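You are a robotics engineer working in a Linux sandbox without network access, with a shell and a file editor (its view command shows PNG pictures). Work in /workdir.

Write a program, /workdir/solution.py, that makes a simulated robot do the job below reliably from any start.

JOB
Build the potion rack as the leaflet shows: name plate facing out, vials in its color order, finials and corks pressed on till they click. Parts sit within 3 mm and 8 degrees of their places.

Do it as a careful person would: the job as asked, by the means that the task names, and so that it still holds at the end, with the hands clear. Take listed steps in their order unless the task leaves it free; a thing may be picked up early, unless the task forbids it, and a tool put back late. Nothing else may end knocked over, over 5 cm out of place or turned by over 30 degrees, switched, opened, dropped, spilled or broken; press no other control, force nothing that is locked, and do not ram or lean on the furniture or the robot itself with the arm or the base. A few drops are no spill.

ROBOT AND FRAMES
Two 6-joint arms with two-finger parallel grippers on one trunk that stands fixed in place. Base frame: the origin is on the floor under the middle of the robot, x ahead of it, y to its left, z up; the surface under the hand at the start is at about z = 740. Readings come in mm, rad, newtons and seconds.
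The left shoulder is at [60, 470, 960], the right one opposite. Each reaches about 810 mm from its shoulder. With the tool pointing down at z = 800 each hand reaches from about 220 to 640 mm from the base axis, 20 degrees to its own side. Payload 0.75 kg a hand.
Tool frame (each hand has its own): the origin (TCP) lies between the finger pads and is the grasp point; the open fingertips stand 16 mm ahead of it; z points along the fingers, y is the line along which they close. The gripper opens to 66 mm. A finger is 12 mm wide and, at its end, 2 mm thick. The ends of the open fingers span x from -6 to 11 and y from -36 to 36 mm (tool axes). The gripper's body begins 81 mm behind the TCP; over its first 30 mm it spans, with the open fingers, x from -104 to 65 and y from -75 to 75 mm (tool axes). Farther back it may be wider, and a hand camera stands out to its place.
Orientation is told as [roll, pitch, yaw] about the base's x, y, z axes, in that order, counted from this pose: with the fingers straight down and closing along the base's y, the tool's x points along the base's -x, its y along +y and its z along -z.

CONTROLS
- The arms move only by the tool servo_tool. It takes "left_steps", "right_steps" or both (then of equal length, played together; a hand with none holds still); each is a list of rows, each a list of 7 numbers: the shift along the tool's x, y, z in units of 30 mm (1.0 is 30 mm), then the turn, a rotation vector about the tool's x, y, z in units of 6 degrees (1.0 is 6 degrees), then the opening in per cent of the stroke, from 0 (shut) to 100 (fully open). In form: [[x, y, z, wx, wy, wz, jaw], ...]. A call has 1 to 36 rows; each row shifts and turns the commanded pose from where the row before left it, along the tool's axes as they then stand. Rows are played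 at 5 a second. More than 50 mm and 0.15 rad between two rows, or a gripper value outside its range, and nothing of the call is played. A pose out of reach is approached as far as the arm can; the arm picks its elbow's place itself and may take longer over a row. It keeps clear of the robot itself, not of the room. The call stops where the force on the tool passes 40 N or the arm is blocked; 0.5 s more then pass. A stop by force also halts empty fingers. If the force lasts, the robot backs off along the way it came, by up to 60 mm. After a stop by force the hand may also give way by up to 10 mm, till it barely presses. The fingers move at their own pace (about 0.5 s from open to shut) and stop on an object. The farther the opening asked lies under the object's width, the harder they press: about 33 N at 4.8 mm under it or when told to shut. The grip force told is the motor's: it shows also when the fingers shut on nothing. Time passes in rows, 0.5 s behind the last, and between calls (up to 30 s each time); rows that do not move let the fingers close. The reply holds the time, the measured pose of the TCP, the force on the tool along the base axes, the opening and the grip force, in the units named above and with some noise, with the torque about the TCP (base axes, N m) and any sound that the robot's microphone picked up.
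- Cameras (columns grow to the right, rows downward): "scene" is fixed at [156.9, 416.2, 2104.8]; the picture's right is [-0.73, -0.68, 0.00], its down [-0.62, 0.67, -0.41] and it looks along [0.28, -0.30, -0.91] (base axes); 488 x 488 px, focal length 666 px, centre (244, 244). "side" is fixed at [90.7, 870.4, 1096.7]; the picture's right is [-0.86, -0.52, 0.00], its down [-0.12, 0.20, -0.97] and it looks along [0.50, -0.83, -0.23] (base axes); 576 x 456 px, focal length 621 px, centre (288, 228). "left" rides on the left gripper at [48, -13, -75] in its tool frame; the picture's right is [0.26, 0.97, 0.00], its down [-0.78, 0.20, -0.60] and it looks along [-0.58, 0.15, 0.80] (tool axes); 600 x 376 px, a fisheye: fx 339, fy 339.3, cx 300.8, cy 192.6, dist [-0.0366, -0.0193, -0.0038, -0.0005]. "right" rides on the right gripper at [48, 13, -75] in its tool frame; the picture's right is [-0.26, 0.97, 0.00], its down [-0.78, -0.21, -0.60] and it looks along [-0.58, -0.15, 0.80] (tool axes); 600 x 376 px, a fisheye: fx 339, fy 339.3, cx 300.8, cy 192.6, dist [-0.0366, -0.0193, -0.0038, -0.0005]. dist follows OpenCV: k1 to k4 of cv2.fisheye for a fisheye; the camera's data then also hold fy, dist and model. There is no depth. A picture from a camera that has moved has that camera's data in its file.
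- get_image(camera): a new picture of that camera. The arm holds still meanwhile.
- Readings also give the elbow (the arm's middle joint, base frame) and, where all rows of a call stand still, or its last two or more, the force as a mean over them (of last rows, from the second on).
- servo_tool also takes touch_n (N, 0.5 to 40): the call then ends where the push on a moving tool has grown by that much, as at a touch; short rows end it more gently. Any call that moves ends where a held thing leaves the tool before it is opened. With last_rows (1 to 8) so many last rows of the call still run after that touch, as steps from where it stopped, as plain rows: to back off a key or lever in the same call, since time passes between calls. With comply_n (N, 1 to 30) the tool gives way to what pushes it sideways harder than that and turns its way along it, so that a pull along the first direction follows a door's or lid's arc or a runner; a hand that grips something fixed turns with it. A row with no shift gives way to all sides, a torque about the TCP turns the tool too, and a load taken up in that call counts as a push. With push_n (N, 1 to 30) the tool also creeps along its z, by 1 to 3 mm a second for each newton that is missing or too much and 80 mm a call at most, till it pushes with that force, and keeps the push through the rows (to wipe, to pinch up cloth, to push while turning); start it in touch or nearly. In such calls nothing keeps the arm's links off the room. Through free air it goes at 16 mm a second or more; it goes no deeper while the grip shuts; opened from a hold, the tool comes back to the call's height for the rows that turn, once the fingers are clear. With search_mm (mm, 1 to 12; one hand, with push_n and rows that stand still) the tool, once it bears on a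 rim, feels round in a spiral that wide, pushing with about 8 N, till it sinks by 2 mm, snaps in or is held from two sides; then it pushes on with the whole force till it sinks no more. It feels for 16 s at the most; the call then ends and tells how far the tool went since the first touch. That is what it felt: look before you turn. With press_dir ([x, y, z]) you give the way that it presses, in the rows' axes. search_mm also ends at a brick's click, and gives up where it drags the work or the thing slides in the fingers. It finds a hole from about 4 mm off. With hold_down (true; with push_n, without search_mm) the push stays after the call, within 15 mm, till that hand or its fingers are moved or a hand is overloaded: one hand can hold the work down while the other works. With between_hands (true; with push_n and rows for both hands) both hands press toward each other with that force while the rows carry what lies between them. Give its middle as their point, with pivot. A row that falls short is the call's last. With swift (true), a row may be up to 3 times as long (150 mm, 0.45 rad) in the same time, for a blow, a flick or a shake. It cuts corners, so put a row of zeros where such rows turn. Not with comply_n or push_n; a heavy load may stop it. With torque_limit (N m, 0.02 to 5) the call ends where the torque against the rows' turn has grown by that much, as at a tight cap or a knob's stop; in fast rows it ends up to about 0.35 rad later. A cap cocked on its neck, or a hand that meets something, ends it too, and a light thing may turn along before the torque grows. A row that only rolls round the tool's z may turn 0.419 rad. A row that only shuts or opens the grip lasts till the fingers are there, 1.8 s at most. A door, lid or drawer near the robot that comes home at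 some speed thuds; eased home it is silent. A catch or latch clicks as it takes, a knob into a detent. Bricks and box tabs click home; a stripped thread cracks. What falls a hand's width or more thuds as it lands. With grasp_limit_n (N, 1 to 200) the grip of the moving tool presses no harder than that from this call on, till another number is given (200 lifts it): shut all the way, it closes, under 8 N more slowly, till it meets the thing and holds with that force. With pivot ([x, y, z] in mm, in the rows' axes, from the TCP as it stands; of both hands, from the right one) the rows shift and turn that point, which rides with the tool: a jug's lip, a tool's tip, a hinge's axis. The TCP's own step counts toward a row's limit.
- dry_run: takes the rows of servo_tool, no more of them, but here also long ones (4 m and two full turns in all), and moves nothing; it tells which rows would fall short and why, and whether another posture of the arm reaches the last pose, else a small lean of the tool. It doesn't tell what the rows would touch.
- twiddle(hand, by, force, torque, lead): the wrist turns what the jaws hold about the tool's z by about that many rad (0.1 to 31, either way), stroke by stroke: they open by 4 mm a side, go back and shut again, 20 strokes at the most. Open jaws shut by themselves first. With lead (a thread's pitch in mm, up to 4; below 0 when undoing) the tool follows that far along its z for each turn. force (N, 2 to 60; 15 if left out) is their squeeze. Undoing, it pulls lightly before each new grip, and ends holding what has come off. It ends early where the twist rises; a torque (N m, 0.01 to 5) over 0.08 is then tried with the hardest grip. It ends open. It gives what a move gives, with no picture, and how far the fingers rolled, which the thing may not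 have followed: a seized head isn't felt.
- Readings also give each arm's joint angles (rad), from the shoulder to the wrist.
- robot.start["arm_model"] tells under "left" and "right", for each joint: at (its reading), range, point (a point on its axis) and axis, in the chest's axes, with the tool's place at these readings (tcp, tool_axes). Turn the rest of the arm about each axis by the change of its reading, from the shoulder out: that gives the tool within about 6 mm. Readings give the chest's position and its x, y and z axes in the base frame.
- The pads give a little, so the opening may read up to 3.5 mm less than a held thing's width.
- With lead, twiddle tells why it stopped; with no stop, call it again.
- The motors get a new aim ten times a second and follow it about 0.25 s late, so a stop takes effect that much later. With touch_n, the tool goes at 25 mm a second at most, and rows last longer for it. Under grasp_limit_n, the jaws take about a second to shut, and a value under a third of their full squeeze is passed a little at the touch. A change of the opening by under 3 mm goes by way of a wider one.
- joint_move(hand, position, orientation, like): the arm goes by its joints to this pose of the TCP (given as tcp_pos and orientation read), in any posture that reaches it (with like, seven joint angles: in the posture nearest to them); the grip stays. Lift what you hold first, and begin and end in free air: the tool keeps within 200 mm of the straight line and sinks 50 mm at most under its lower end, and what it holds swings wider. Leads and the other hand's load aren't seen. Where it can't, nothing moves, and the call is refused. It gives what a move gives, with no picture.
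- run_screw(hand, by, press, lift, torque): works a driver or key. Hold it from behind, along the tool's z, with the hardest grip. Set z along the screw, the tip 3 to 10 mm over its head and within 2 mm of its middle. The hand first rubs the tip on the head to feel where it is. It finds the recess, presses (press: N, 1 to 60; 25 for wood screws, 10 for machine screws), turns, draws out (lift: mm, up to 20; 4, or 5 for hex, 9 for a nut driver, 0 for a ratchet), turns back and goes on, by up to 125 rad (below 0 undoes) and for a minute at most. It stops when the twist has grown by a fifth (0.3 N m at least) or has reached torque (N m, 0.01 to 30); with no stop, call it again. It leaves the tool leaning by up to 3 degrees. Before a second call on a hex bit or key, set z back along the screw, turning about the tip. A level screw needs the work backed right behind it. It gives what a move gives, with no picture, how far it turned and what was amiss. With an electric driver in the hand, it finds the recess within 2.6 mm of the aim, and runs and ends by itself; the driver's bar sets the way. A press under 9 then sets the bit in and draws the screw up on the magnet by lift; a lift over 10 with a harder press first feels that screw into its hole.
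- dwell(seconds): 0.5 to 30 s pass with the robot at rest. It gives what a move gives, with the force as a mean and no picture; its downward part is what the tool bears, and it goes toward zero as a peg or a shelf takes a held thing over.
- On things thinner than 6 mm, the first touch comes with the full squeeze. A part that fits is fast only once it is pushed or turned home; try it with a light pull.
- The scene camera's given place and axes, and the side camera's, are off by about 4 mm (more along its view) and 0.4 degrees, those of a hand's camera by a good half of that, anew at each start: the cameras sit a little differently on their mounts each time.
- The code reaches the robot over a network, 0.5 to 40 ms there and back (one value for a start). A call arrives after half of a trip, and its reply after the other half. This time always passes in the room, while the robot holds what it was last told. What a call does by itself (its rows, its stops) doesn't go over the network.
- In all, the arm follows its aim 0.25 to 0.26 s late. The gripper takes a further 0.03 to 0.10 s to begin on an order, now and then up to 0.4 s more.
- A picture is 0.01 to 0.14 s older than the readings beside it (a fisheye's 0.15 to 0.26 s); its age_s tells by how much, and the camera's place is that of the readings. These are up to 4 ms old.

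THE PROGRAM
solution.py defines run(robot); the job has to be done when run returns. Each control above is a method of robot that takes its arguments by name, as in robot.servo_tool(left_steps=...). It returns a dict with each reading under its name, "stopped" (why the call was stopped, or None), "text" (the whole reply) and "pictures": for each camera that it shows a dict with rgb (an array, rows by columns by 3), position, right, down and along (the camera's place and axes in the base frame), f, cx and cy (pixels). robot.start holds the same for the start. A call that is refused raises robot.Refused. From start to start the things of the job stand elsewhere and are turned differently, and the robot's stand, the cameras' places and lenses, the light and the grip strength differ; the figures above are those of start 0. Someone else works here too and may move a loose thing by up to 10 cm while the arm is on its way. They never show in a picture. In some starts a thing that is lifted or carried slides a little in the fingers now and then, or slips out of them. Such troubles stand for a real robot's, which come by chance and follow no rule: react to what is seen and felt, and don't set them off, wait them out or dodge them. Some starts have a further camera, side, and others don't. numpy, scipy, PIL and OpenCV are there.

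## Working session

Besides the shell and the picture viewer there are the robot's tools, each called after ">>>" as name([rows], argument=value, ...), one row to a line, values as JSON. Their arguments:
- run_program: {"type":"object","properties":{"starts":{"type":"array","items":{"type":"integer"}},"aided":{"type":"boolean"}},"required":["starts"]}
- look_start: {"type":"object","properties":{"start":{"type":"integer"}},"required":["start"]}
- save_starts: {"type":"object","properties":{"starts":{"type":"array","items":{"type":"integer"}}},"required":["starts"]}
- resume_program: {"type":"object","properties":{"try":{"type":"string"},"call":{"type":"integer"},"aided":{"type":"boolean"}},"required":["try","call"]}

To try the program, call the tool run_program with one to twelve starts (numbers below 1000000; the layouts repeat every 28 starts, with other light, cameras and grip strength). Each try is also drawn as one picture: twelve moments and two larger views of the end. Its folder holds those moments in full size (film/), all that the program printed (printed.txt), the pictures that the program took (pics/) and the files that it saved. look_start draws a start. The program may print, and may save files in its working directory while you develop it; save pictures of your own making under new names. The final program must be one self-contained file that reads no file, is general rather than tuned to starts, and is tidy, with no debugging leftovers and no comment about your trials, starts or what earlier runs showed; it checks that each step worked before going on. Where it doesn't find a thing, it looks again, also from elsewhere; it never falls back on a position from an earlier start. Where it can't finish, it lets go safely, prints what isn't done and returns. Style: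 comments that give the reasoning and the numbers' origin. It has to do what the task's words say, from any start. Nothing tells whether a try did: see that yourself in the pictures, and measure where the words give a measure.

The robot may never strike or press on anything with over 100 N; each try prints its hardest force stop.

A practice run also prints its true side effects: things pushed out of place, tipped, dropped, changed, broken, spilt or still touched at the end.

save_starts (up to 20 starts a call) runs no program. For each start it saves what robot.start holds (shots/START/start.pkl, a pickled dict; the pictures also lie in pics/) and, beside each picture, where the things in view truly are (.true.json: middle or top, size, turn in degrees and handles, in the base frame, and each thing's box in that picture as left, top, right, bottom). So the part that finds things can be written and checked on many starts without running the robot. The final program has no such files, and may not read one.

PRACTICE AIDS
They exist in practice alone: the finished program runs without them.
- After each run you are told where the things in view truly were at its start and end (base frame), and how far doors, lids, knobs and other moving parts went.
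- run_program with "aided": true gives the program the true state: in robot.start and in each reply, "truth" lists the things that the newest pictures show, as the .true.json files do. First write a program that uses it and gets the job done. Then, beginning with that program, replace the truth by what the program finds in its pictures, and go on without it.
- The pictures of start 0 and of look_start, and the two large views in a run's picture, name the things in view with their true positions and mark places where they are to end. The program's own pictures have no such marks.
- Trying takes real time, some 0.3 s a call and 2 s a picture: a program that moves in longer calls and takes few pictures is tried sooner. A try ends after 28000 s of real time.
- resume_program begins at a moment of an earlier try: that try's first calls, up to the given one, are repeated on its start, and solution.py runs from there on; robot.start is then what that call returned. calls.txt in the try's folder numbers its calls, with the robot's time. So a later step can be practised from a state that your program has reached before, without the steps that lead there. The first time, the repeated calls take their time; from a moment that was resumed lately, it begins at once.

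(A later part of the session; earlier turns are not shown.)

>>> run_program(starts=[111,87,92,94,99,107,109,110], aided=true)

```text
start 111: the program ran to its end; ended at 1211 s after 683 calls; force stops 0; side effects: none; picture: runs/021_start111/film.png
truly, at the start (base frame, mm): name plate middle [570.0, -220.0, 771.0], turned -90.0 degrees; rack rail middle [600.0, 10.0, 765.0], turned -90.0 degrees; turned post middle [354.0, -16.0, 784.0], turned 7.0 degrees; turned post middle [361.0, 187.0, 784.0], turned 47.0 degrees; red vial middle [363.0, 33.0, 795.0], turned -94.0 degrees; yellow vial middle [291.0, 15.0, 784.0], turned 18.0 degrees; green vial middle [389.0, 341.0, 784.0], turned 28.0 degrees; blue vial middle [644.0, 282.0, 795.0], turned -19.0 degrees; purple vial middle [326.0, 331.0, 784.0], turned 119.0 degrees; acorn finial middle [460.0, -256.0, 766.0], turned 46.0 degrees; acorn finial middle [382.0, -83.0, 766.0], turned 150.0 degrees; cork stopper middle [307.0, -228.0, 752.0], turned 167.0 degrees; cork stopper middle [548.0, -142.0, 763.0], turned -17.0 degrees; cork stopper middle [544.0, -55.0, 763.0], turned 49.0 degrees; cork stopper middle [349.0, -371.0, 750.0], turned -175.0 degrees; cork stopper middle [625.0, -278.0, 763.0], turned 163.0 degrees
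truly, at the end (base frame, mm): name plate middle [440.0, -12.0, 779.0], turned -90.0 degrees; rack rail middle [480.0, -12.0, 809.0], turned -90.0 degrees; turned post middle [480.0, -134.0, 791.0], turned 94.0 degrees; turned post middle [479.0, 110.0, 791.0], turned -11.0 degrees; red vial middle [479.0, 74.0, 809.0], turned 165.0 degrees; yellow vial middle [479.0, 30.0, 809.0], turned -92.0 degrees; green vial middle [479.0, -13.0, 809.0], turned -90.0 degrees; blue vial middle [481.0, -55.0, 809.0], turned 74.0 degrees; purple vial middle [481.0, -98.0, 809.0], turned -36.0 degrees; acorn finial middle [479.0, 110.0, 829.0], turned 136.0 degrees; acorn finial middle [480.0, -134.0, 829.0], turned 157.0 degrees; cork stopper middle [481.0, -98.0, 855.0], turned 13.0 degrees; cork stopper middle [479.0, 30.0, 855.0], turned -61.0 degrees; cork stopper middle [481.0, -55.0, 855.0], turned 168.0 degrees; cork stopper middle [479.0, 74.0, 855.0], turned -69.0 degrees; cork stopper middle [479.0, -13.0, 855.0], turned 167.0 degrees
The rack is built.
built 16 calls 683 sim 1211 real 1768 (robot 1567) cpu 158

start 87: the program ran to its end; ended at 1049 s after 613 calls; force stops 0; side effects: none; picture: runs/021_start87/film.png
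truly, at the start (base frame, mm): name plate middle [520.0, -170.0, 771.0], turned -90.0 degrees; rack rail middle [550.0, 60.0, 765.0], turned -90.0 degrees; turned post middle [321.0, 375.0, 773.0], turned 119.0 degrees; turned post middle [604.0, 344.0, 773.0], turned 115.0 degrees; red vial middle [248.0, 118.0, 784.0], turned 34.0 degrees; yellow vial middle [500.0, 172.0, 795.0], turned -18.0 degrees; green vial middle [292.0, 210.0, 795.0], turned 106.0 degrees; blue vial middle [252.0, 58.0, 784.0], turned -18.0 degrees; purple vial middle [563.0, 269.0, 795.0], turned 102.0 degrees; acorn finial middle [282.0, -52.0, 766.0], turned -45.0 degrees; acorn finial middle [625.0, -233.0, 755.0], turned -148.0 degrees; cork stopper middle [584.0, -136.0, 763.0], turned -117.0 degrees; cork stopper middle [575.0, -293.0, 763.0], turned -128.0 degrees; cork stopper middle [269.0, -315.0, 752.0], turned -143.0 degrees; cork stopper middle [280.0, -154.0, 763.0], turned -56.0 degrees; cork stopper middle [400.0, -311.0, 752.0], turned -120.0 degrees
truly, at the end (base frame, mm): name plate middle [391.0, 31.0, 779.0], turned -89.0 degrees; rack rail middle [431.0, 31.0, 809.0], turned -89.0 degrees; turned post middle [433.0, -91.0, 791.0], turned 19.0 degrees; turned post middle [430.0, 153.0, 791.0], turned 56.0 degrees; red vial middle [430.0, 117.0, 809.0], turned 40.0 degrees; yellow vial middle [431.0, 73.0, 809.0], turned -112.0 degrees; green vial middle [431.0, 30.0, 809.0], turned -45.0 degrees; blue vial middle [432.0, -11.0, 809.0], turned 31.0 degrees; purple vial middle [432.0, -55.0, 809.0], turned -20.0 degrees; acorn finial middle [430.0, 153.0, 829.0], turned -145.0 degrees; acorn finial middle [433.0, -91.0, 829.0], turned 20.0 degrees; cork stopper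 middle [432.0, -11.0, 855.0], turned -82.0 degrees; cork stopper middle [431.0, 73.0, 855.0], turned -17.0 degrees; cork stopper middle [431.0, 30.0, 855.0], turned -154.0 degrees; cork stopper middle [430.0, 117.0, 855.0], turned -121.0 degrees; cork stopper middle [432.0, -55.0, 855.0], turned 81.0 degrees
corks: the hand doesn't get to the cork
The rack is built.
built 16 calls 613 sim 1048 real 1491 (robot 1327) cpu 131

start 92: the program ran to its end; ended at 1398 s after 742 calls; force stops 0; side effects: none; picture: runs/021_start92/film.png
truly, at the start (base frame, mm): name plate middle [570.0, -220.0, 771.0], turned -90.0 degrees; rack rail middle [600.0, 10.0, 765.0], turned -90.0 degrees; turned post middle [337.0, 202.0, 784.0], turned 28.0 degrees; turned post middle [393.0, 46.0, 784.0], turned 47.0 degrees; red vial middle [556.0, 233.0, 795.0], turned 81.0 degrees; yellow vial middle [382.0, -20.0, 795.0], turned 177.0 degrees; green vial middle [609.0, 180.0, 795.0], turned -23.0 degrees; blue vial middle [688.0, 260.0, 784.0], turned -165.0 degrees; purple vial middle [299.0, 243.0, 784.0], turned 98.0 degrees; acorn finial middle [317.0, -388.0, 755.0], turned -88.0 degrees; acorn finial middle [429.0, -332.0, 766.0], turned -29.0 degrees; cork stopper middle [500.0, -385.0, 752.0], turned -123.0 degrees; cork stopper middle [327.0, -336.0, 763.0], turned 16.0 degrees; cork stopper middle [428.0, -381.0, 752.0], turned 51.0 degrees; cork stopper middle [313.0, -72.0, 752.0], turned -59.0 degrees; cork stopper middle [359.0, -139.0, 763.0], turned 113.0 degrees
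truly, at the end (base frame, mm): name plate middle [440.0, -14.0, 779.0], turned -90.0 degrees; rack rail middle [480.0, -14.0, 809.0], turned -90.0 degrees; turned post middle [481.0, -136.0, 791.0], turned 83.0 degrees; turned post middle [480.0, 108.0, 791.0], turned -31.0 degrees; red vial middle [480.0, 72.0, 809.0], turned -41.0 degrees; yellow vial middle [480.0, 29.0, 809.0], turned 91.0 degrees; green vial middle [481.0, -14.0, 809.0], turned -123.0 degrees; blue vial middle [480.0, -58.0, 809.0], turned 86.0 degrees; purple vial middle [480.0, -101.0, 809.0], turned -92.0 degrees; acorn finial middle [481.0, -136.0, 829.0], turned -151.0 degrees; acorn finial middle [480.0, 108.0, 829.0], turned 135.0 degrees; cork stopper middle [480.0, 29.0, 855.0], turned -104.0 degrees; cork stopper middle [480.0, -58.0, 855.0], turned -4.0 degrees; cork stopper middle [480.0, -101.0, 855.0], turned -158.0 degrees; cork stopper middle [480.0, 72.0, 855.0], turned 14.0 degrees; cork stopper middle [481.0, -14.0, 855.0], turned 172.0 degrees
finials: the finial was not caught
corks: the cork was not caught
The rack is built.
built 16 calls 742 sim 1398 real 1864 (robot 1621) cpu 206

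start 94: the program ran to its end; ended at 1859 s after 1151 calls; force stops 1, the hardest at 40 N; side effects: none; picture: runs/021_start94/film.png
truly, at the start (base frame, mm): name plate middle [570.0, -170.0, 771.0], turned -90.0 degrees; rack rail middle [600.0, 60.0, 765.0], turned -90.0 degrees; turned post middle [313.0, 188.0, 773.0], turned 98.0 degrees; turned post middle [319.0, 239.0, 773.0], turned 54.0 degrees; red vial middle [331.0, 134.0, 795.0], turned 45.0 degrees; yellow vial middle [330.0, 60.0, 795.0], turned 148.0 degrees; green vial middle [676.0, 342.0, 784.0], turned 37.0 degrees; blue vial middle [308.0, 301.0, 784.0], turned -157.0 degrees; purple vial middle [380.0, 27.0, 795.0], turned -108.0 degrees; acorn finial middle [474.0, -214.0, 766.0], turned -135.0 degrees; acorn finial middle [448.0, -328.0, 755.0], turned -133.0 degrees; cork stopper middle [512.0, -166.0, 763.0], turned -150.0 degrees; cork stopper middle [350.0, -170.0, 763.0], turned -109.0 degrees; cork stopper middle [348.0, -110.0, 763.0], turned 58.0 degrees; cork stopper middle [376.0, -51.0, 763.0], turned 112.0 degrees; cork stopper middle [682.0, -112.0, 752.0], turned -100.0 degrees
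truly, at the end (base frame, mm): name plate middle [443.0, 36.0, 779.0], turned -90.0 degrees; rack rail middle [482.0, 36.0, 809.0], turned -90.0 degrees; turned post middle [482.0, -86.0, 791.0], turned -168.0 degrees; turned post middle [483.0, 157.0, 791.0], turned -14.0 degrees; red vial middle [482.0, 122.0, 812.0], turned 47.0 degrees; yellow vial middle [482.0, 78.0, 809.0], turned -12.0 degrees; green vial middle [482.0, 35.0, 809.0], turned -39.0 degrees; blue vial middle [482.0, -8.0, 809.0], turned 79.0 degrees; purple vial middle [481.0, -51.0, 809.0], turned -80.0 degrees; acorn finial middle [483.0, 157.0, 829.0], turned -131.0 degrees; acorn finial middle [482.0, -86.0, 829.0], turned 79.0 degrees; cork stopper middle [481.0, -51.0, 855.0], turned -149.0 degrees; cork stopper middle [482.0, -8.0, 855.0], turned -119.0 degrees; cork stopper middle [482.0, 35.0, 855.0], turned 77.0 degrees; cork stopper middle [482.0, 78.0, 855.0], turned 67.0 degrees; cork stopper middle [618.0, 40.0, 762.0], turned 14.0 degrees
rail: the left arm stopped: stopped in row 11 (left hand): the held thing left the tool; the commanded pose is now the measured one
corks: the cork doesn't go in
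corks: the cork doesn't go in
corks: the cork doesn't go in
corks: the cork isn't seen in its place
corks: no way to bring the cork to its place
corks: the left arm stopped: stopped in row 2 (left hand): the force on the tool passed its limit at 40 N (the readings are from after the stop); the commanded pose is now the measured one
corks: no way to bring the cork to its place
Not done: corks
built 15 calls 1151 sim 1859 real 2884 (robot 2541) cpu 304

start 99: the program ran to its end; ended at 1288 s after 719 calls; force stops 0; side effects: none; picture: runs/021_start99/film.png
truly, at the start (base frame, mm): name plate middle [570.0, -220.0, 771.0], turned -90.0 degrees; rack rail middle [600.0, 10.0, 765.0], turned -90.0 degrees; turned post middle [376.0, 203.0, 784.0], turned 28.0 degrees; turned post middle [289.0, 150.0, 773.0], turned -20.0 degrees; red vial middle [396.0, 55.0, 795.0], turned 169.0 degrees; yellow vial middle [400.0, 351.0, 784.0], turned 3.0 degrees; green vial middle [542.0, 134.0, 795.0], turned -88.0 degrees; blue vial middle [515.0, 340.0, 784.0], turned 63.0 degrees; purple vial middle [474.0, 155.0, 795.0], turned 118.0 degrees; acorn finial middle [431.0, -232.0, 766.0], turned -63.0 degrees; acorn finial middle [370.0, -49.0, 766.0], turned 102.0 degrees; cork stopper middle [300.0, -294.0, 752.0], turned 92.0 degrees; cork stopper middle [383.0, -108.0, 763.0], turned 13.0 degrees; cork stopper middle [534.0, -263.0, 763.0], turned 172.0 degrees; cork stopper middle [685.0, -292.0, 752.0], turned 75.0 degrees; cork stopper middle [382.0, -174.0, 763.0], turned -11.0 degrees
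truly, at the end (base frame, mm): name plate middle [440.0, -14.0, 779.0], turned -90.0 degrees; rack rail middle [480.0, -14.0, 809.0], turned -90.0 degrees; turned post middle [480.0, 108.0, 791.0], turned 73.0 degrees; turned post middle [480.0, -136.0, 791.0], turned -11.0 degrees; red vial middle [481.0, 72.0, 809.0], turned 53.0 degrees; yellow vial middle [480.0, 29.0, 809.0], turned -109.0 degrees; green vial middle [480.0, -14.0, 809.0], turned 173.0 degrees; blue vial middle [480.0, -57.0, 809.0], turned -42.0 degrees; purple vial middle [480.0, -100.0, 809.0], turned -137.0 degrees; acorn finial middle [480.0, -136.0, 829.0], turned -128.0 degrees; acorn finial middle [480.0, 108.0, 829.0], turned 129.0 degrees; cork stopper middle [480.0, 29.0, 855.0], turned 99.0 degrees; cork stopper middle [480.0, -14.0, 855.0], turned 58.0 degrees; cork stopper middle [480.0, -100.0, 855.0], turned -152.0 degrees; cork stopper middle [481.0, 72.0, 855.0], turned -63.0 degrees; cork stopper middle [480.0, -57.0, 855.0], turned -63.0 degrees
The rack is built.
built 16 calls 719 sim 1288 real 1896 (robot 1672) cpu 183

start 107: the program ran to its end; ended at 1129 s after 673 calls; force stops 0; side effects: none; picture: runs/021_start107/film.png
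truly, at the start (base frame, mm): name plate middle [570.0, -220.0, 771.0], turned -90.0 degrees; rack rail middle [600.0, 10.0, 765.0], turned -90.0 degrees; turned post middle [311.0, 169.0, 773.0], turned 44.0 degrees; turned post middle [563.0, 205.0, 784.0], turned -98.0 degrees; red vial middle [332.0, 344.0, 784.0], turned -167.0 degrees; yellow vial middle [301.0, 98.0, 784.0], turned -130.0 degrees; green vial middle [616.0, 220.0, 795.0], turned 26.0 degrees; blue vial middle [427.0, 167.0, 795.0], turned -77.0 degrees; purple vial middle [411.0, 349.0, 784.0], turned 52.0 degrees; acorn finial middle [409.0, -258.0, 766.0], turned -146.0 degrees; acorn finial middle [380.0, -70.0, 766.0], turned 71.0 degrees; cork stopper middle [329.0, -232.0, 763.0], turned -71.0 degrees; cork stopper middle [531.0, -340.0, 763.0], turned -37.0 degrees; cork stopper middle [304.0, -343.0, 752.0], turned -55.0 degrees; cork stopper middle [612.0, -211.0, 763.0], turned 89.0 degrees; cork stopper middle [608.0, -269.0, 763.0], turned -93.0 degrees
truly, at the end (base frame, mm): name plate middle [441.0, -13.0, 779.0], turned -90.0 degrees; rack rail middle [481.0, -13.0, 809.0], turned -90.0 degrees; turned post middle [481.0, 108.0, 791.0], turned -12.0 degrees; turned post middle [481.0, -136.0, 791.0], turned -77.0 degrees; red vial middle [481.0, 72.0, 809.0], turned 56.0 degrees; yellow vial middle [482.0, 29.0, 809.0], turned 102.0 degrees; green vial middle [481.0, -14.0, 809.0], turned -81.0 degrees; blue vial middle [480.0, -57.0, 809.0], turned 143.0 degrees; purple vial middle [481.0, -100.0, 809.0], turned 108.0 degrees; acorn finial middle [481.0, 108.0, 829.0], turned -16.0 degrees; acorn finial middle [481.0, -136.0, 829.0], turned 11.0 degrees; cork stopper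 middle [482.0, 29.0, 855.0], turned -76.0 degrees; cork stopper middle [480.0, -57.0, 855.0], turned 1.0 degrees; cork stopper middle [481.0, 72.0, 855.0], turned -93.0 degrees; cork stopper middle [481.0, -14.0, 855.0], turned 118.0 degrees; cork stopper middle [481.0, -100.0, 855.0], turned -37.0 degrees
The rack is built.
built 16 calls 673 sim 1128 real 1579 (robot 1416) cpu 133

start 109: the program ran to its end; ended at 1827 s after 1143 calls; force stops 0; side effects: none; picture: runs/021_start109/film.png
truly, at the start (base frame, mm): name plate middle [570.0, -220.0, 771.0], turned -90.0 degrees; rack rail middle [600.0, 10.0, 765.0], turned -90.0 degrees; turned post middle [328.0, 198.0, 784.0], turned 57.0 degrees; turned post middle [447.0, 366.0, 773.0], turned 174.0 degrees; red vial middle [297.0, 257.0, 784.0], turned 50.0 degrees; yellow vial middle [288.0, 360.0, 753.0], turned 3.0 degrees; green vial middle [505.0, 231.0, 795.0], turned 120.0 degrees; blue vial middle [383.0, -29.0, 795.0], turned -90.0 degrees; purple vial middle [338.0, 45.0, 795.0], turned 42.0 degrees; acorn finial middle [368.0, -135.0, 766.0], turned 45.0 degrees; acorn finial middle [335.0, -76.0, 766.0], turned 158.0 degrees; cork stopper middle [681.0, -339.0, 752.0], turned -97.0 degrees; cork stopper middle [401.0, -393.0, 752.0], turned 50.0 degrees; cork stopper middle [545.0, -149.0, 763.0], turned -131.0 degrees; cork stopper middle [657.0, -190.0, 752.0], turned -94.0 degrees; cork stopper middle [626.0, -277.0, 763.0], turned -37.0 degrees
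truly, at the end (base frame, mm): name plate middle [441.0, -17.0, 779.0], turned -90.0 degrees; rack rail middle [483.0, -18.0, 809.0], turned -90.0 degrees; turned post middle [481.0, -139.0, 791.0], turned 100.0 degrees; turned post middle [483.0, 105.0, 791.0], turned 105.0 degrees; red vial middle [482.0, 69.0, 809.0], turned -79.0 degrees; yellow vial middle [483.0, 25.0, 809.0], turned 33.0 degrees; green vial middle [482.0, -18.0, 809.0], turned -12.0 degrees; blue vial middle [482.0, -61.0, 809.0], turned -102.0 degrees; purple vial middle [482.0, -103.0, 809.0], turned 87.0 degrees; acorn finial middle [483.0, 105.0, 829.0], turned -5.0 degrees; acorn finial middle [481.0, -139.0, 829.0], turned -9.0 degrees; cork stopper middle [482.0, 25.0, 865.0], turned 8.0 degrees; cork stopper middle [482.0, -103.0, 855.0], turned -164.0 degrees; cork stopper middle [482.0, -18.0, 855.0], turned 167.0 degrees; cork stopper middle [482.0, 69.0, 855.0], turned 57.0 degrees; cork stopper middle [482.0, -61.0, 855.0], turned -34.0 degrees
yellow vial: the yellow has slipped too far in the fingers
yellow vial: the yellow isn't home yet
corks: the cork doesn't go in
corks: the cork doesn't go in
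corks: the cork isn't home yet
corks: the cork isn't home yet
corks: the cork isn't home yet
corks: the cork isn't home yet
corks: the cork isn't home yet
exit
built 15 calls 1143 sim 1826 real 2647 (robot 2396) cpu 219

start 110: the program ran to its end; ended at 1404 s after 787 calls; force stops 0; side effects: none; picture: runs/021_start110/film.png
truly, at the start (base frame, mm): name plate middle [570.0, -220.0, 771.0], turned -90.0 degrees; rack rail middle [600.0, 10.0, 765.0], turned -90.0 degrees; turned post middle [300.0, 88.0, 773.0], turned -108.0 degrees; turned post middle [653.0, 285.0, 773.0], turned 161.0 degrees; red vial middle [399.0, 335.0, 784.0], turned -180.0 degrees; yellow vial middle [341.0, 202.0, 795.0], turned 15.0 degrees; green vial middle [528.0, 206.0, 795.0], turned 141.0 degrees; blue vial middle [388.0, 19.0, 795.0], turned -147.0 degrees; purple vial middle [513.0, 364.0, 753.0], turned -180.0 degrees; acorn finial middle [367.0, -93.0, 766.0], turned -76.0 degrees; acorn finial middle [570.0, -338.0, 766.0], turned 76.0 degrees; cork stopper middle [333.0, -168.0, 763.0], turned 143.0 degrees; cork stopper middle [428.0, -264.0, 763.0], turned -130.0 degrees; cork stopper middle [378.0, -133.0, 763.0], turned -96.0 degrees; cork stopper middle [637.0, -205.0, 763.0], turned -142.0 degrees; cork stopper middle [542.0, -200.0, 763.0], turned 11.0 degrees
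truly, at the end (base frame, mm): name plate middle [440.0, -14.0, 779.0], turned -90.0 degrees; rack rail middle [480.0, -14.0, 809.0], turned -90.0 degrees; turned post middle [480.0, 108.0, 791.0], turned 165.0 degrees; turned post middle [481.0, -136.0, 791.0], turned -15.0 degrees; red vial middle [480.0, 73.0, 809.0], turned 34.0 degrees; yellow vial middle [481.0, 29.0, 809.0], turned -122.0 degrees; green vial middle [480.0, -14.0, 809.0], turned 15.0 degrees; blue vial middle [481.0, -57.0, 809.0], turned -90.0 degrees; purple vial middle [481.0, -100.0, 809.0], turned 157.0 degrees; acorn finial middle [481.0, -136.0, 829.0], turned -30.0 degrees; acorn finial middle [480.0, 108.0, 829.0], turned 101.0 degrees; cork stopper middle [481.0, -57.0, 855.0], turned 103.0 degrees; cork stopper middle [481.0, -100.0, 855.0], turned 17.0 degrees; cork stopper middle [480.0, -14.0, 855.0], turned -97.0 degrees; cork stopper middle [481.0, 29.0, 855.0], turned -80.0 degrees; cork stopper middle [480.0, 73.0, 855.0], turned 0.0 degrees
name plate: the plate doesn't go in
purple vial: the purple was not caught
The rack is built.
built 16 calls 787 sim 1404 real 2054 (robot 1799) cpu 214
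```

```bash
cd /workdir; grep -n "PLAN\|SETBACK" runs/021_start94/log.txt | cut -d: -f2- | cut -c1-190
```

```text
  44    65 == PLAN plate [90.0 -205.0 771.0] tilt 0 right cost 1.1 pick [90.0 -211.2 787.2] h90 t22 put [-39.9 -6.3 794.7] h89 t22 SEAT 4.0s
  89   142 == PLAN post [-161.2 204.4 773.0] tilt 0 left cost 0.0 pick [-159.9 207.1 781.0] h-108 t0 put [2.8 121.4 799.0] h125 t0 SEAT 4.8s
 122   198 == PLAN post [-167.1 153.4 773.0] tilt 0 left cost 3.3 pick [-164.6 155.2 781.0] h-145 t37 put [-1.6 -119.6 799.0] h-56 t37 SEAT 3.4s
 156   252 == PLAN rail [120.0 25.0 765.0] tilt 0 left cost 4.2 pick [121.4 144.0 779.6] h0 t9 put [2.7 118.1 824.6] h0 t9 SEAT 3.0s
 162   266 !! SETBACK the left arm stopped: stopped in row 11 (left hand): the held thing left the tool; the commanded pose is now the measured one
 175   288 == PLAN rail [124.7 28.5 765.1] tilt 0 left cost 5.3 pick [114.0 147.1 778.5] h4 t30 put [-1.1 118.4 823.7] h0 t29 SEAT 2.7s
 247   379 == PLAN finial [-31.9 -363.2 755.5] tilt 0 right cost 0.0 pick [-29.9 -361.0 763.0] h-108 t0 put [-1.2 -125.2 837.0] h113 t0 SEAT 5.1s
 269   417 == PLAN finial [-6.1 -249.4 766.5] tilt 0 right cost 10.2 pick [-8.4 -254.2 772.9] h64 t52 put [-2.5 118.1 835.9] h54 t52 SEAT 9.0s
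 316   498 == PLAN red [-149.2 98.8 795.0] tilt 0 left cost 0.0 pick [-151.2 96.6 823.0] h-108 t0 put [-1.9 84.0 838.0] h75 t0 SEAT 3.6s
 360   561 == PLAN yellow [-150.5 25.7 795.0] tilt 0 left cost 0.1 pick [-153.2 22.5 822.5] h49 t7 put [1.6 46.0 837.5] h-103 t7 SEAT 4.1s
 412   646 == PLAN green [196.2 307.1 784.0] tilt 0 left cost 0.5 pick [196.8 307.1 812.5] h4 t14 put [0.8 -0.7 838.5] h-78 t15 SEAT 3.6s
 471   731 == PLAN blue [-171.8 265.9 784.0] tilt 0 left cost 1.3 pick [-172.3 265.4 812.5] h49 t22 put [-0.0 -41.9 838.5] h-78 t22 SEAT 3.6s
 535   827 == PLAN purple [-100.2 -8.2 795.0] tilt 0 right cost 0.2 pick [-103.7 -10.5 822.5] h34 t7 put [-1.6 -89.7 837.5] h62 t7 SEAT 2.8s
 607   945 == PLAN cork [-104.2 -85.8 763.0] tilt 0 left cost 0.7 pick [-107.9 -84.0 783.0] h-25 t7 put [-0.1 47.3 876.0] h-71 t7 SEAT 4.0s
 637  1008 == PLAN cork [31.9 -201.5 763.0] tilt 0 right cost 1.1 pick [30.1 -205.2 783.0] h64 t7 put [-1.1 -89.4 876.0] h62 t7 SEAT 3.0s
 663  1052 == PLAN cork [-132.3 -145.3 763.0] tilt 0 left cost 1.5 pick [-132.7 -140.1 782.4] h-85 t15 put [-0.8 5.2 875.4] h-73 t14 SEAT 1.9s
 694  1097 == PLAN cork [-130.3 -205.4 763.0] tilt 0 right cost 1.8 pick [-131.5 -211.5 781.7] h79 t22 put [-1.3 -48.5 874.7] h67 t22 SEAT 0.9s
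 720  1140 == PLAN cork [201.8 -147.9 752.0] tilt 179 right cost 20.2 pick [199.1 -151.1 759.5] h49 t45 put [-114.0 -7.5 765.7] h89 t45 spot 18.7s
 739  1201 == PLAN cork [-115.0 0.9 761.5] tilt 89 left cost 6.8 pick [-115.1 20.9 765.9] h-89 t44 put [3.3 90.0 876.0] h-121 t45 SEAT 3.7s
 819  1319 !! SETBACK the cork doesn't go in
 831  1347 == PLAN cork [-115.0 -80.0 763.0] tilt 0 left cost 0.7 pick [-119.0 -80.4 783.0] h4 t7 put [3.1 90.5 876.0] h-103 t7 SEAT 0.5s
 928  1466 !! SETBACK the cork doesn't go in
 941  1498 == PLAN cork [-114.3 77.8 763.0] tilt 0 left cost 0.6 pick [-115.7 75.0 783.5] h62 t0 put [-0.6 86.6 876.5] h-78 t0 SEAT 0.6s
1009  1582 !! SETBACK the cork doesn't go in
1025  1620 == PLAN cork [-112.8 1.3 763.0] tilt 0 left cost 0.6 pick [-110.2 -0.4 783.5] h146 t0 put [5.4 84.2 876.5] h-58 t0 SEAT 0.6s
1116  1729 !! SETBACK the cork isn't seen in its place
1127  1757 == NO PLAN cork [63.5 63.0 763.4] [-0.9 0.1 -0.3]
1127  1757 !! SETBACK no way to bring the cork to its place
1139  1796 == PLAN cork [63.9 61.7 761.6] tilt 90 left cost 20.7 pick [59.8 62.2 770.6] h-2 t0 put [-114.0 82.0 770.5] h0 t0 spot 15.7s
1145  1829 !! SETBACK the left arm stopped: stopped in row 2 (left hand): the force on the tool passed its limit at 40 N (the readings are from after the stop); the commanded pose is now the
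1147  1833 == NO PLAN cork [63.9 61.7 761.6] [-1.0 0.3 -0.0]
1147  1833 !! SETBACK no way to bring the cork to its place
```

```bash
cd /workdir && grep -n "PLAN\|SETBACK" runs/021_start109/log.txt | cut -d: -f2- | cut -c1-190 | tail -32
```

```text
  76   129 == PLAN post [-32.9 381.2 773.0] tilt 0 left cost 0.0 pick [-31.0 383.5 781.0] h-108 t0 put [1.3 120.8 799.0] h107 t0 SEAT 4.2s
 109   183 == PLAN post [-151.9 212.9 783.0] tilt 0 right cost 4.5 pick [-153.8 209.1 790.5] h64 t44 put [1.0 -126.1 798.5] h118 t44 SEAT 5.6s
 138   236 == PLAN rail [120.0 25.0 765.0] tilt 0 left cost 6.3 pick [119.7 144.0 780.5] h0 t19 put [-0.1 118.7 825.5] h0 t20 SEAT 3.1s
 188   302 == PLAN finial [-145.1 -60.8 766.5] tilt 0 right cost 0.0 pick [-143.1 -58.5 774.0] h-108 t0 put [-1.4 -124.8 837.0] h50 t0 SEAT 3.3s
 216   352 == PLAN finial [-112.1 -119.9 766.5] tilt 0 left cost 2.2 pick [-112.8 -118.1 774.3] h-70 t30 put [1.0 123.7 837.3] h-113 t29 SEAT 2.8s
 242   396 == PLAN red [-182.8 272.1 784.0] tilt 0 left cost 0.1 pick [-185.5 269.0 811.5] h49 t7 put [-1.1 90.8 837.5] h-73 t7 SEAT 3.2s
 280   465 == PLAN yellow [-190.8 355.9 754.8] tilt 89 left cost 5.0 pick [-190.2 333.8 763.8] h91 t37 put [-8.9 41.0 832.1] h11 t52 SEAT 5.6s
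 315   527 !! SETBACK the yellow has slipped too far in the fingers
 330   566 == PLAN yellow [-116.1 130.5 764.0] tilt 89 left cost 5.1 pick [-140.4 130.6 771.9] h0 t52 put [-0.4 49.6 834.3] h-91 t37 SEAT 6.5s
 406   701 !! SETBACK the yellow isn't home yet
 408   704 == PLAN yellow [0.5 41.7 828.0] tilt 0 left cost 0.8 pick [0.4 41.1 856.5] h-73 t15 put [0.9 40.6 838.5] h-61 t15 SEAT 3.2s
 460   768 == PLAN green [24.9 246.0 795.0] tilt 0 left cost 2.6 pick [23.7 244.5 823.3] h49 t29 put [0.4 -1.0 838.3] h-84 t29 SEAT 3.5s
 529   878 == PLAN blue [-97.2 -14.2 795.0] tilt 0 right cost 0.1 pick [-98.0 -18.3 822.5] h79 t7 put [-0.8 -49.7 837.5] h68 t7 SEAT 2.0s
 569   941 == PLAN purple [-142.3 60.3 795.0] tilt 0 right cost 0.0 pick [-144.8 58.6 823.0] h-108 t0 put [0.1 -92.0 838.0] h58 t0 SEAT 1.2s
 607  1022 == PLAN cork [-78.7 -378.4 752.0] tilt 0 right cost 0.6 pick [-76.8 -376.2 772.5] h-108 t0 put [-1.8 -89.1 876.5] h60 t0 SEAT 3.3s
 639  1077 == PLAN cork [145.9 -262.5 763.0] tilt 0 right cost 1.1 pick [147.0 -261.2 783.8] h49 t7 put [2.3 -43.6 876.8] h50 t7 SEAT 2.1s
 665  1122 == PLAN cork [64.8 -134.3 763.0] tilt 0 right cost 1.7 pick [67.7 -138.6 782.4] h124 t14 put [-1.3 -7.0 875.4] h63 t15 SEAT 1.4s
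 686  1155 == PLAN cork [176.9 -175.6 752.0] tilt 0 right cost 2.7 pick [169.8 -176.1 769.8] h4 t29 put [-0.3 33.8 873.8] h74 t30 SEAT 0.6s
 781  1291 !! SETBACK the cork doesn't go in
 796  1322 == PLAN cork [-112.9 1.6 763.0] tilt 0 left cost 0.8 pick [-113.6 5.6 783.1] h-80 t7 put [-2.8 85.6 876.0] h-25 t7 SEAT 0.9s
 820  1373 == PLAN cork [200.5 -324.1 752.0] tilt 0 right cost 2.7 pick [199.1 -322.9 772.8] h-40 t30 put [-0.4 39.9 876.8] h32 t30 SEAT 0.2s
 921  1500 !! SETBACK the cork doesn't go in
 932  1523 == PLAN cork [-114.0 2.3 763.0] tilt 0 left cost 1.4 pick [-118.2 5.4 782.4] h-36 t14 put [-2.4 43.8 875.4] h-26 t15 SEAT 0.5s
 969  1575 !! SETBACK the cork isn't home yet
 971  1578 == PLAN cork [1.0 41.0 853.8] tilt 0 left cost 2.5 pick [0.2 46.2 873.2] h-81 t14 put [-0.7 45.7 875.4] h-66 t14 SEAT 0.3s
1025  1662 !! SETBACK the cork isn't home yet
1027  1665 == PLAN cork [-3.4 38.8 863.8] tilt 1 left cost 1.8 pick [-3.1 38.9 884.7] h-29 t15 put [2.3 40.2 877.0] h-40 t15 SEAT 0.3s
1081  1732 !! SETBACK the cork isn't home yet
1083  1735 == PLAN cork [1.8 40.7 853.7] tilt 2 left cost 3.4 pick [2.4 40.9 874.6] h-82 t20 put [2.3 40.0 877.0] h-73 t22 SEAT 0.3s
1105  1761 !! SETBACK the cork isn't home yet
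1107  1764 == PLAN cork [1.4 41.2 862.8] tilt 2 left cost 2.7 pick [-4.9 39.8 881.3] h13 t23 put [-4.1 40.3 874.7] h3 t22 SEAT 0.3s
1143  1827 !! SETBACK the cork isn't home yet
```

```bash
cd /workdir && awk '$1>=316 && $1<=360' runs/021_start94/log.txt | cut -c1-170; awk '$1>=739 && $1<=790' runs/021_start94/log.txt | cut -c1-170
```

```text
 316   498 left finial rack [-0.4 0.3 0.0 | 0.0 -0.0 -0.3] fit#30 [314, 316] share 0.56 n 59 [1.1 0.7 -0.3 | -1.7 -1.6 -0.0] | est-true [0.3 -0.0 0.2] tilt 0
 316   498 == PLAN red [-149.2 98.8 795.0] tilt 0 left cost 0.0 pick [-151.2 96.6 823.0] h-108 t0 put [-1.9 84.0 838.0] h75 t0 SEAT 3.6s
 320   511 confirm red fit#31 [320] share 0.47 n 34 [0.8 -0.1 0.0 | 0.0 -0.0 0.0] | est-true [0.6 -0.3 0.0] tilt 0
 321   514 at [-0.9 -0.9 -1.1 | -0.0 -0.1 -0.0]
 322   515 gripped 24.60 | est-true [0.3 -0.3 -0.1] tilt 0
 331   528 measure red 2 fit#32 [329, 331] share 0.86 n 137 [0.2 0.2 -0.1 | 1.1 0.0 0.0] in hand [5.5 -0.2 69.4]
 331   528 is [-2.1 1.8 79.8 | 1.1 0.1 0.0] rack [0.2 0.0 0.0 | 0.0 -0.0 -0.3] | est-true [-0.4 -0.1 0.7] tilt 0
 332   531 hover 0.6 [-0.6 -0.1 -0.3 | -0.0 0.4 0.2]
 333   533 slid [-4.2 -1.0 -7.0] [-0.1 0.9 -0.3]
 334   534 dip [-3.8 -0.6 -9.6] [0.5 0.7 1.1] True
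 335   538 down [0.1 -1.6 3.0 | -0.2 -0.0 0.1] [0.9 -1.0 10.6]
 336   539 press 3 [0.5 -1.7 2.9 | -0.4 -0.2 0.1] [-3.4 3.3 9.9]
 343   544 measure red 2 fit#33 [341, 343] share 0.64 n 41 [1.7 1.7 -3.2 | -6.0 4.9 -0.2] in hand [-0.5 -0.5 74.1]
 343   544 is [-3.7 -5.8 0.8 | -6.4 4.8 -0.0] rack [0.3 -1.2 0.0 | 0.0 -0.0 -0.3] | est-true [-0.5 -0.2 -2.6] tilt 2
 344   547 hover 0.8 [-0.2 -0.2 -1.4 | 0.0 0.1 0.1]
 345   548 dip [0.9 -0.6 -2.9] [-4.4 4.0 3.0] True
 346   550 down [0.8 -0.5 0.1 | -0.0 -0.1 -0.1] [6.5 -6.6 -2.2]
 347   551 press 3 [0.6 -0.6 -0.3 | -0.2 -0.3 -0.1] [-1.1 0.5 5.1]
 354   555 measure red 2 fit#34 [352, 354] share 0.72 n 34 [-0.4 -0.5 -0.0 | -1.4 1.2 -0.0] in hand [-3.2 -0.7 74.0]
 354   555 is [-1.0 -2.8 0.2 | -1.6 1.0 0.0] rack [0.4 -1.2 0.0 | 0.0 -0.0 -0.3] | est-true [-0.4 -0.8 -1.8] tilt 7
 360   561 left red rack [0.4 -1.0 0.0 | 0.0 -0.0 -0.2] fit#35 [358, 360] share 0.51 n 46 [-2.0 -1.5 1.9 | -0.4 -1.5 -0.0] | est-true [-0.3 -1.6 -0.1] tilt 8
 360   561 == PLAN yellow [-150.5 25.7 795.0] tilt 0 left cost 0.1 pick [-153.2 22.5 822.5] h49 t7 put [1.6 46.0 837.5] h-103 t7 SEAT 4.1s
 739  1201 == PLAN cork [-115.0 0.9 761.5] tilt 89 left cost 6.8 pick [-115.1 20.9 765.9] h-89 t44 put [3.3 90.0 876.0] h-121 t45 SEAT 3.7s
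 743  1216 confirm cork fit#73 [743] share 1.00 n 61 [1.7 0.4 -0.1 | -1.5 -0.0 -0.0] | est-true [0.7 -0.7 0.4] tilt 90
 744  1219 at [0.3 0.3 0.3 | -0.0 -0.1 -0.0]
 745  1220 gripped 19.30 | est-true [-0.2 -1.0 0.4] tilt 90
 753  1244   look right board 0.97 n 450 rack 0.66 n 331 [-0.1 -0.1 0.0 | -0.1 -0.1 -0.1] slid [-0.0 -0.0 -0.0]
 753  1244 measure cork 2 fit#74 [750, 753] share 0.82 n 71 [0.7 1.9 0.5 | -0.7 -0.1 -0.0] in hand [19.1 0.1 23.8]
 753  1244 is [3.6 -0.7 23.5 | -1.0 -0.7 0.0] rack [1.1 0.5 0.0 | -0.0 -0.0 0.0] | est-true [0.6 -0.0 -0.5] tilt 2
 760  1252 hover 0.8 [-0.7 -0.1 -1.1 | -0.1 0.1 -1.1]
 761  1253 stuck [-0.8 -1.4 1.6] [-6.2 2.6 6.4]
 762  1255 dip [-2.7 -3.5 1.1] [-5.5 2.3 6.6] False
 764  1256   look left board 0.99 n 258 rack 0.68 n 131 [0.2 0.1 -0.1 | 0.0 -0.0 -0.1] slid [-1.0 -2.0 0.0]
 766  1258   look right board 0.99 n 450 rack 0.48 n 243 [-0.0 -0.0 -0.4 | 0.0 -0.0 0.0] slid [0.0 0.0 0.0]
 766  1258 measure cork 2 fit#75 [764, 766] share 0.84 n 74 [-0.0 0.2 -0.1 | -0.3 0.1 0.0] in hand [20.4 -0.4 24.6]
 766  1258 is [-0.9 -1.3 11.0 | -0.8 0.9 -0.0] rack [0.2 -1.5 0.0 | -0.0 -0.0 0.3] | est-true [0.9 -0.7 -0.0] tilt 2
 768  1261 hover 0.4 [0.2 0.2 0.5 | -0.2 -0.3 -0.3]
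 769  1262 stuck [-1.1 -1.7 1.6] [-3.6 1.4 5.6]
 770  1264 dip [-3.3 -4.2 0.9] [-4.8 2.4 5.9] False
 772  1265   look left board 1.00 n 255 rack 0.58 n 91 [0.3 0.1 -0.2 | 0.0 -0.0 0.0] slid [1.0 -0.4 -0.0]
 774  1266   look right board 0.98 n 448 rack 0.47 n 243 [-0.1 0.0 -0.2 | 0.0 -0.0 -0.0] slid [0.0 0.0 0.0]
 774  1266 measure cork 2 fit#76 [772, 774] share 0.84 n 81 [-0.2 0.0 0.2 | -0.1 -0.2 0.0] in hand [20.1 -0.3 24.5]
 774  1266 is [-4.9 -3.5 10.8 | -0.8 0.4 -0.0] rack [1.1 -2.0 0.0 | -0.0 -0.0 -0.3] | est-true [-0.3 -0.3 -0.2] tilt 1
 779  1272 hover 0.6 [-0.1 0.4 -0.8 | -0.3 -0.4 -1.1]
 780  1274 stuck [-0.9 -1.4 1.8] [-3.4 1.5 5.7]
 781  1276 dip [-2.4 -3.8 0.9] [-3.4 0.2 6.3] False
 783  1277   look left board 0.99 n 273 rack 0.50 n 102 [0.2 0.3 -0.2 | 0.0 0.0 -0.0] slid [0.0 0.0 0.0]
 785  1278   look right board 0.98 n 439 rack 0.48 n 249 [0.1 -0.0 -0.3 | -0.0 -0.0 -0.0] slid [0.0 0.0 0.0]
 785  1278 measure cork 2 fit#77 [783, 785] share 0.86 n 81 [0.2 -0.2 0.1 | 0.2 -0.5 -0.0] in hand [20.3 0.2 24.2]
 785  1278 is [-1.9 -3.5 10.7 | -0.2 -0.2 0.0] rack [1.1 -2.0 0.0 | -0.0 -0.0 -0.3] | est-true [0.6 -0.4 -0.3] tilt 1
 786  1280 hover 0.8 [-0.3 0.3 -1.5 | 0.2 0.2 0.3]
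 787  1282 stuck [-0.4 -1.6 1.4] [-6.5 3.6 5.5]
 788  1284 dip [-1.2 -3.5 0.9] [0.9 -0.6 5.8] False
 790  1285   look left board 0.99 n 265 rack 0.47 n 98 [0.3 0.2 0.1 | -0.0 -0.0 0.0] slid [0.0 0.0 0.0]
```

```bash
cd /workdir && awk '$1>=686 && $1<=740' runs/021_start109/log.txt | cut -c1-170; awk '$1>=932 && $1<=1027' runs/021_start109/log.txt | grep -v "  look" | cut -c1-170
```

```text
 686  1155 left cork rack [1.4 -2.3 0.0 | 0.0 -0.0 -0.3] fit#64 [684, 686] share 0.79 n 42 [0.3 -1.0 -1.5 | 1.5 0.2 0.0] | est-true [0.7 -0.4 -0.5] tilt 0
 686  1155 == PLAN cork [176.9 -175.6 752.0] tilt 0 right cost 2.7 pick [169.8 -176.1 769.8] h4 t29 put [-0.3 33.8 873.8] h74 t30 SEAT 0.6s
 690  1171 confirm cork fit#65 [690] share 0.00 n 0 [0.0 0.0 0.0 | 0.0 0.0 0.0] | est-true [-0.1 -0.6 -0.0] tilt 0
 691  1174 at [-0.5 1.4 1.3 | 0.0 0.2 0.1]
 692  1174 gripped 19.40 | est-true [0.0 0.8 -0.4] tilt 0
 702  1203   look left board 0.92 n 306 rack 0.69 n 248 [0.2 0.0 1.2 | 0.0 0.1 0.0] slid [-0.1 -0.0 0.0]
 702  1203 measure cork 2 fit#66 [699, 702] share 0.98 n 40 [-0.0 -0.6 -0.1 | -0.3 0.1 -0.0] in hand [-8.5 0.9 29.3]
 702  1203 is [-1.5 -2.3 18.1 | -0.7 -0.0 -0.0] rack [1.4 -2.6 0.0 | 0.0 -0.0 -0.2] | est-true [1.0 0.3 0.1] tilt 1
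 703  1205 hover 0.5 [-0.3 -0.2 -0.9 | -0.3 -0.3 -0.0]
 704  1207 stuck [0.4 2.4 -0.5] [2.2 1.9 3.9]
 705  1209 dip [0.8 2.1 -0.6] [-5.9 -6.7 4.4] False
 709  1211 measure cork 2 fit#67 [707, 709] share 0.80 n 33 [0.2 0.4 0.1 | -3.4 1.0 0.0] in hand [-10.7 0.1 29.6]
 709  1211 is [1.0 1.5 9.4 | -3.1 1.1 -0.0] rack [1.4 -2.6 0.0 | 0.0 -0.0 -0.3] | est-true [0.8 -0.5 0.4] tilt 0
 712  1215 hover 0.9 [-0.3 -0.5 0.4 | -0.0 0.1 -0.8]
 713  1217 stuck [-1.7 0.3 -0.5] [-6.2 -4.6 2.9]
 714  1219 dip [-1.2 1.1 -0.7] [-3.6 -4.2 4.1] False
 718  1222 measure cork 2 fit#68 [716, 718] share 0.78 n 31 [-0.1 0.0 0.2 | 1.3 -0.3 -0.0] in hand [-9.9 0.0 29.8]
 718  1222 is [-1.2 1.5 9.6 | 1.3 0.2 0.0] rack [1.4 -2.4 0.0 | 0.0 -0.0 -0.3] | est-true [0.4 -0.2 0.6] tilt 3
 721  1225 hover 0.8 [0.5 -0.2 -0.3 | -0.3 0.0 -0.8]
 722  1227 stuck [0.4 0.0 -0.4] [-1.2 -0.2 2.8]
 723  1229 dip [0.1 2.0 -0.1] [2.2 1.4 3.6] False
 727  1231 measure cork 2 fit#69 [725, 727] share 0.73 n 30 [0.1 0.0 -0.4 | -1.0 0.3 -0.0] in hand [-10.5 0.1 30.0]
 727  1231 is [0.4 2.0 9.3 | -1.2 0.4 -0.0] rack [1.4 -2.8 0.0 | 0.0 -0.0 -0.2] | est-true [1.0 -0.6 0.3] tilt 1
 732  1237 hover 0.7 [0.5 0.4 0.4 | 0.1 -0.1 0.1]
 733  1239 stuck [-0.0 -0.0 -1.0] [-4.8 -4.9 4.4]
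 734  1241 dip [-0.5 0.3 -1.1] [-4.0 -4.1 4.4] False
 738  1243 measure cork 2 fit#70 [736, 738] share 0.78 n 28 [-0.0 -0.4 -0.0 | 0.7 -0.2 -0.0] in hand [-10.6 0.2 29.9]
 738  1243 is [-0.3 0.1 9.2 | 0.4 0.1 0.0] rack [1.4 -2.4 0.0 | 0.0 -0.0 -0.2] | est-true [1.2 -0.4 0.2] tilt 0
 932  1523    recovered; lost []
 932  1523 == PLAN cork [-114.0 2.3 763.0] tilt 0 left cost 1.4 pick [-118.2 5.4 782.4] h-36 t14 put [-2.4 43.8 875.4] h-26 t15 SEAT 0.5s
 936  1535 confirm cork fit#88 [936] share 0.94 n 29 [0.1 -0.3 0.0 | 0.0 -0.0 -0.0] | est-true [0.1 0.0 0.0] tilt 0
 938  1538 at [0.6 0.3 -0.7 | 0.5 0.2 0.1]
 939  1539 gripped 19.50 | est-true [-0.3 -0.0 -0.5] tilt 0
 946  1550 measure cork 2 fit#89 [943, 946] share 0.89 n 49 [-0.6 0.2 0.0 | -0.6 -1.4 -0.0] in hand [-2.7 0.5 29.9]
 946  1550 is [-0.5 1.8 16.4 | -0.2 -1.0 -0.0] rack [1.2 -1.9 0.0 | 0.0 -0.0 -0.3] | est-true [-0.2 -0.1 0.4] tilt 0
 951  1556 hover 0.6 [0.3 -0.3 1.2 | -0.1 0.1 -1.5]
 952  1558 stuck [0.8 -0.3 -0.7] [-6.4 7.0 5.2]
 953  1560 dip [1.3 -0.7 -0.7] [-2.9 3.0 7.2] False
 957  1562 measure cork 2 fit#90 [955, 957] share 0.65 n 36 [-0.0 0.1 -0.4 | -0.1 -0.6 -0.0] in hand [-2.8 -0.0 31.5]
 957  1562 is [1.4 -0.5 8.3 | -0.1 -0.1 -0.0] rack [1.1 -2.1 0.0 | 0.0 -0.0 -0.4] | est-true [-0.3 -0.6 -0.7] tilt 2
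 958  1564 down [2.0 -1.1 8.2 | -0.7 -0.7 0.0] [-1.6 1.3 9.1]
 959  1565 press 3 [2.6 -1.3 6.5 | -0.7 -0.7 0.0] [-1.5 2.8 13.8]
 960  1567 press 7 [1.2 -0.4 0.7 | 0.0 -0.1 0.1] [-2.0 2.7 14.2]
 961  1568 press 12 [0.9 -0.3 -0.4 | 0.0 -0.1 -0.0] [2.7 -3.6 18.3]
 962  1569 press 18 [-0.7 1.4 -4.5 | 0.3 0.4 -0.1] [5.4 -5.9 22.8]
 969  1575 left cork rack [1.1 -2.0 0.0 | 0.0 -0.0 -0.4] fit#91 [967, 969] share 0.37 n 19 [-0.4 0.0 -2.2 | 0.1 -0.0 0.0] | est-true [2.0 -3.0 -11.2] tilt 0
 969  1575 !! SETBACK the cork isn't home yet
 971  1578    recovered; lost []
 971  1578 == PLAN cork [1.0 41.0 853.8] tilt 0 left cost 2.5 pick [0.2 46.2 873.2] h-81 t14 put [-0.7 45.7 875.4] h-66 t14 SEAT 0.3s
 976  1596 confirm cork fit#92 [976] share 0.00 n 0 [0.0 0.0 0.0 | 0.0 0.0 0.0] | est-true [2.0 -3.0 -11.2] tilt 0
 980  1602 at [0.3 0.6 -1.5 | 0.5 0.8 0.3]
 981  1602 gripped 19.50 | est-true [0.2 -2.7 -11.7] tilt 0
 986  1606 measure cork 2 fit#93 [983, 986] share 0.89 n 47 [-0.5 2.4 11.7 | -0.3 -0.2 -0.0] in hand [-1.2 0.0 18.4]
 986  1606 is [-1.9 2.8 8.8 | -0.4 0.7 0.0] rack [1.1 -2.0 0.0 | 0.0 -0.0 -0.4] | est-true [-0.4 -0.1 -0.2] tilt 0
 989  1610 hover 0.7 [0.2 -0.5 1.5 | -0.4 -0.1 -1.7]
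 990  1611 stuck [0.6 0.2 -1.0] [-6.8 6.5 4.9]
 991  1613 dip [0.7 -0.8 -1.0] [-0.5 -0.3 5.1] False
 996  1618 measure cork 2 fit#94 [993, 996] share 0.91 n 53 [-0.0 0.2 -0.1 | -0.1 -0.4 0.0] in hand [-1.0 0.2 18.5]
 996  1618 is [0.7 0.1 8.6 | 0.0 -0.3 -0.0] rack [1.3 -2.4 0.0 | 0.0 -0.0 -0.4] | est-true [0.2 0.7 -0.4] tilt 1
 997  1620 hover 0.7 [-0.0 0.6 -1.1 | 0.3 0.2 0.1]
 998  1622 stuck [-0.0 -0.6 -1.2] [-6.0 6.7 3.6]
 999  1624 dip [0.4 -0.2 -1.1] [-3.2 1.5 3.2] False
1003  1626 measure cork 2 fit#95 [1001, 1003] share 0.85 n 50 [-0.1 0.3 -0.3 | 0.2 -0.3 0.0] in hand [-1.6 0.3 18.6]
1003  1626 is [0.7 -0.1 8.4 | 0.3 0.2 0.0] rack [1.2 -2.3 0.0 | 0.0 -0.0 -0.4] | est-true [0.2 0.5 -0.6] tilt 1
1004  1629 down [1.4 -1.5 8.2 | -0.6 -0.6 0.2] [-0.2 -0.4 10.0]
1005  1630 press 3 [1.8 -2.9 7.3 | -1.1 -0.4 0.0] [-5.4 7.0 20.6]
1006  1631 press 7 [1.8 -2.3 7.1 | -0.8 -0.4 0.1] [-4.3 4.9 26.0]
1007  1632 press 12 [0.8 -0.9 6.8 | -0.5 -0.2 0.1] [-7.0 6.2 26.1]
1008  1633 press 18 [1.4 -1.3 6.7 | -0.7 -0.3 0.2] [0.6 1.1 36.4]
1015  1640 left cork rack [1.6 -2.4 0.0 | 0.0 -0.0 -0.4] fit#96 [1013, 1015] share 0.10 n 5 [0.1 -0.2 -2.4 | -0.1 0.0 -0.0] | est-true [4.9 2.4 -11.4] tilt 0
1025  1662 left cork rack [1.6 -2.4 0.0 | 0.0 -0.0 -0.4] fit#97 [1018, 1021, 1025] share 0.61 n 59 [-5.3 -1.8 7.8 | -1.1 -0.4 -0.0] | est-true [-0.4 0.8 -1.2] tilt 0
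1025  1662 !! SETBACK the cork isn't home yet
1027  1665    recovered; lost []
1027  1665 == PLAN cork [-3.4 38.8 863.8] tilt 1 left cost 1.8 pick [-3.1 38.9 884.7] h-29 t15 put [2.3 40.2 877.0] h-40 t15 SEAT 0.3s
```

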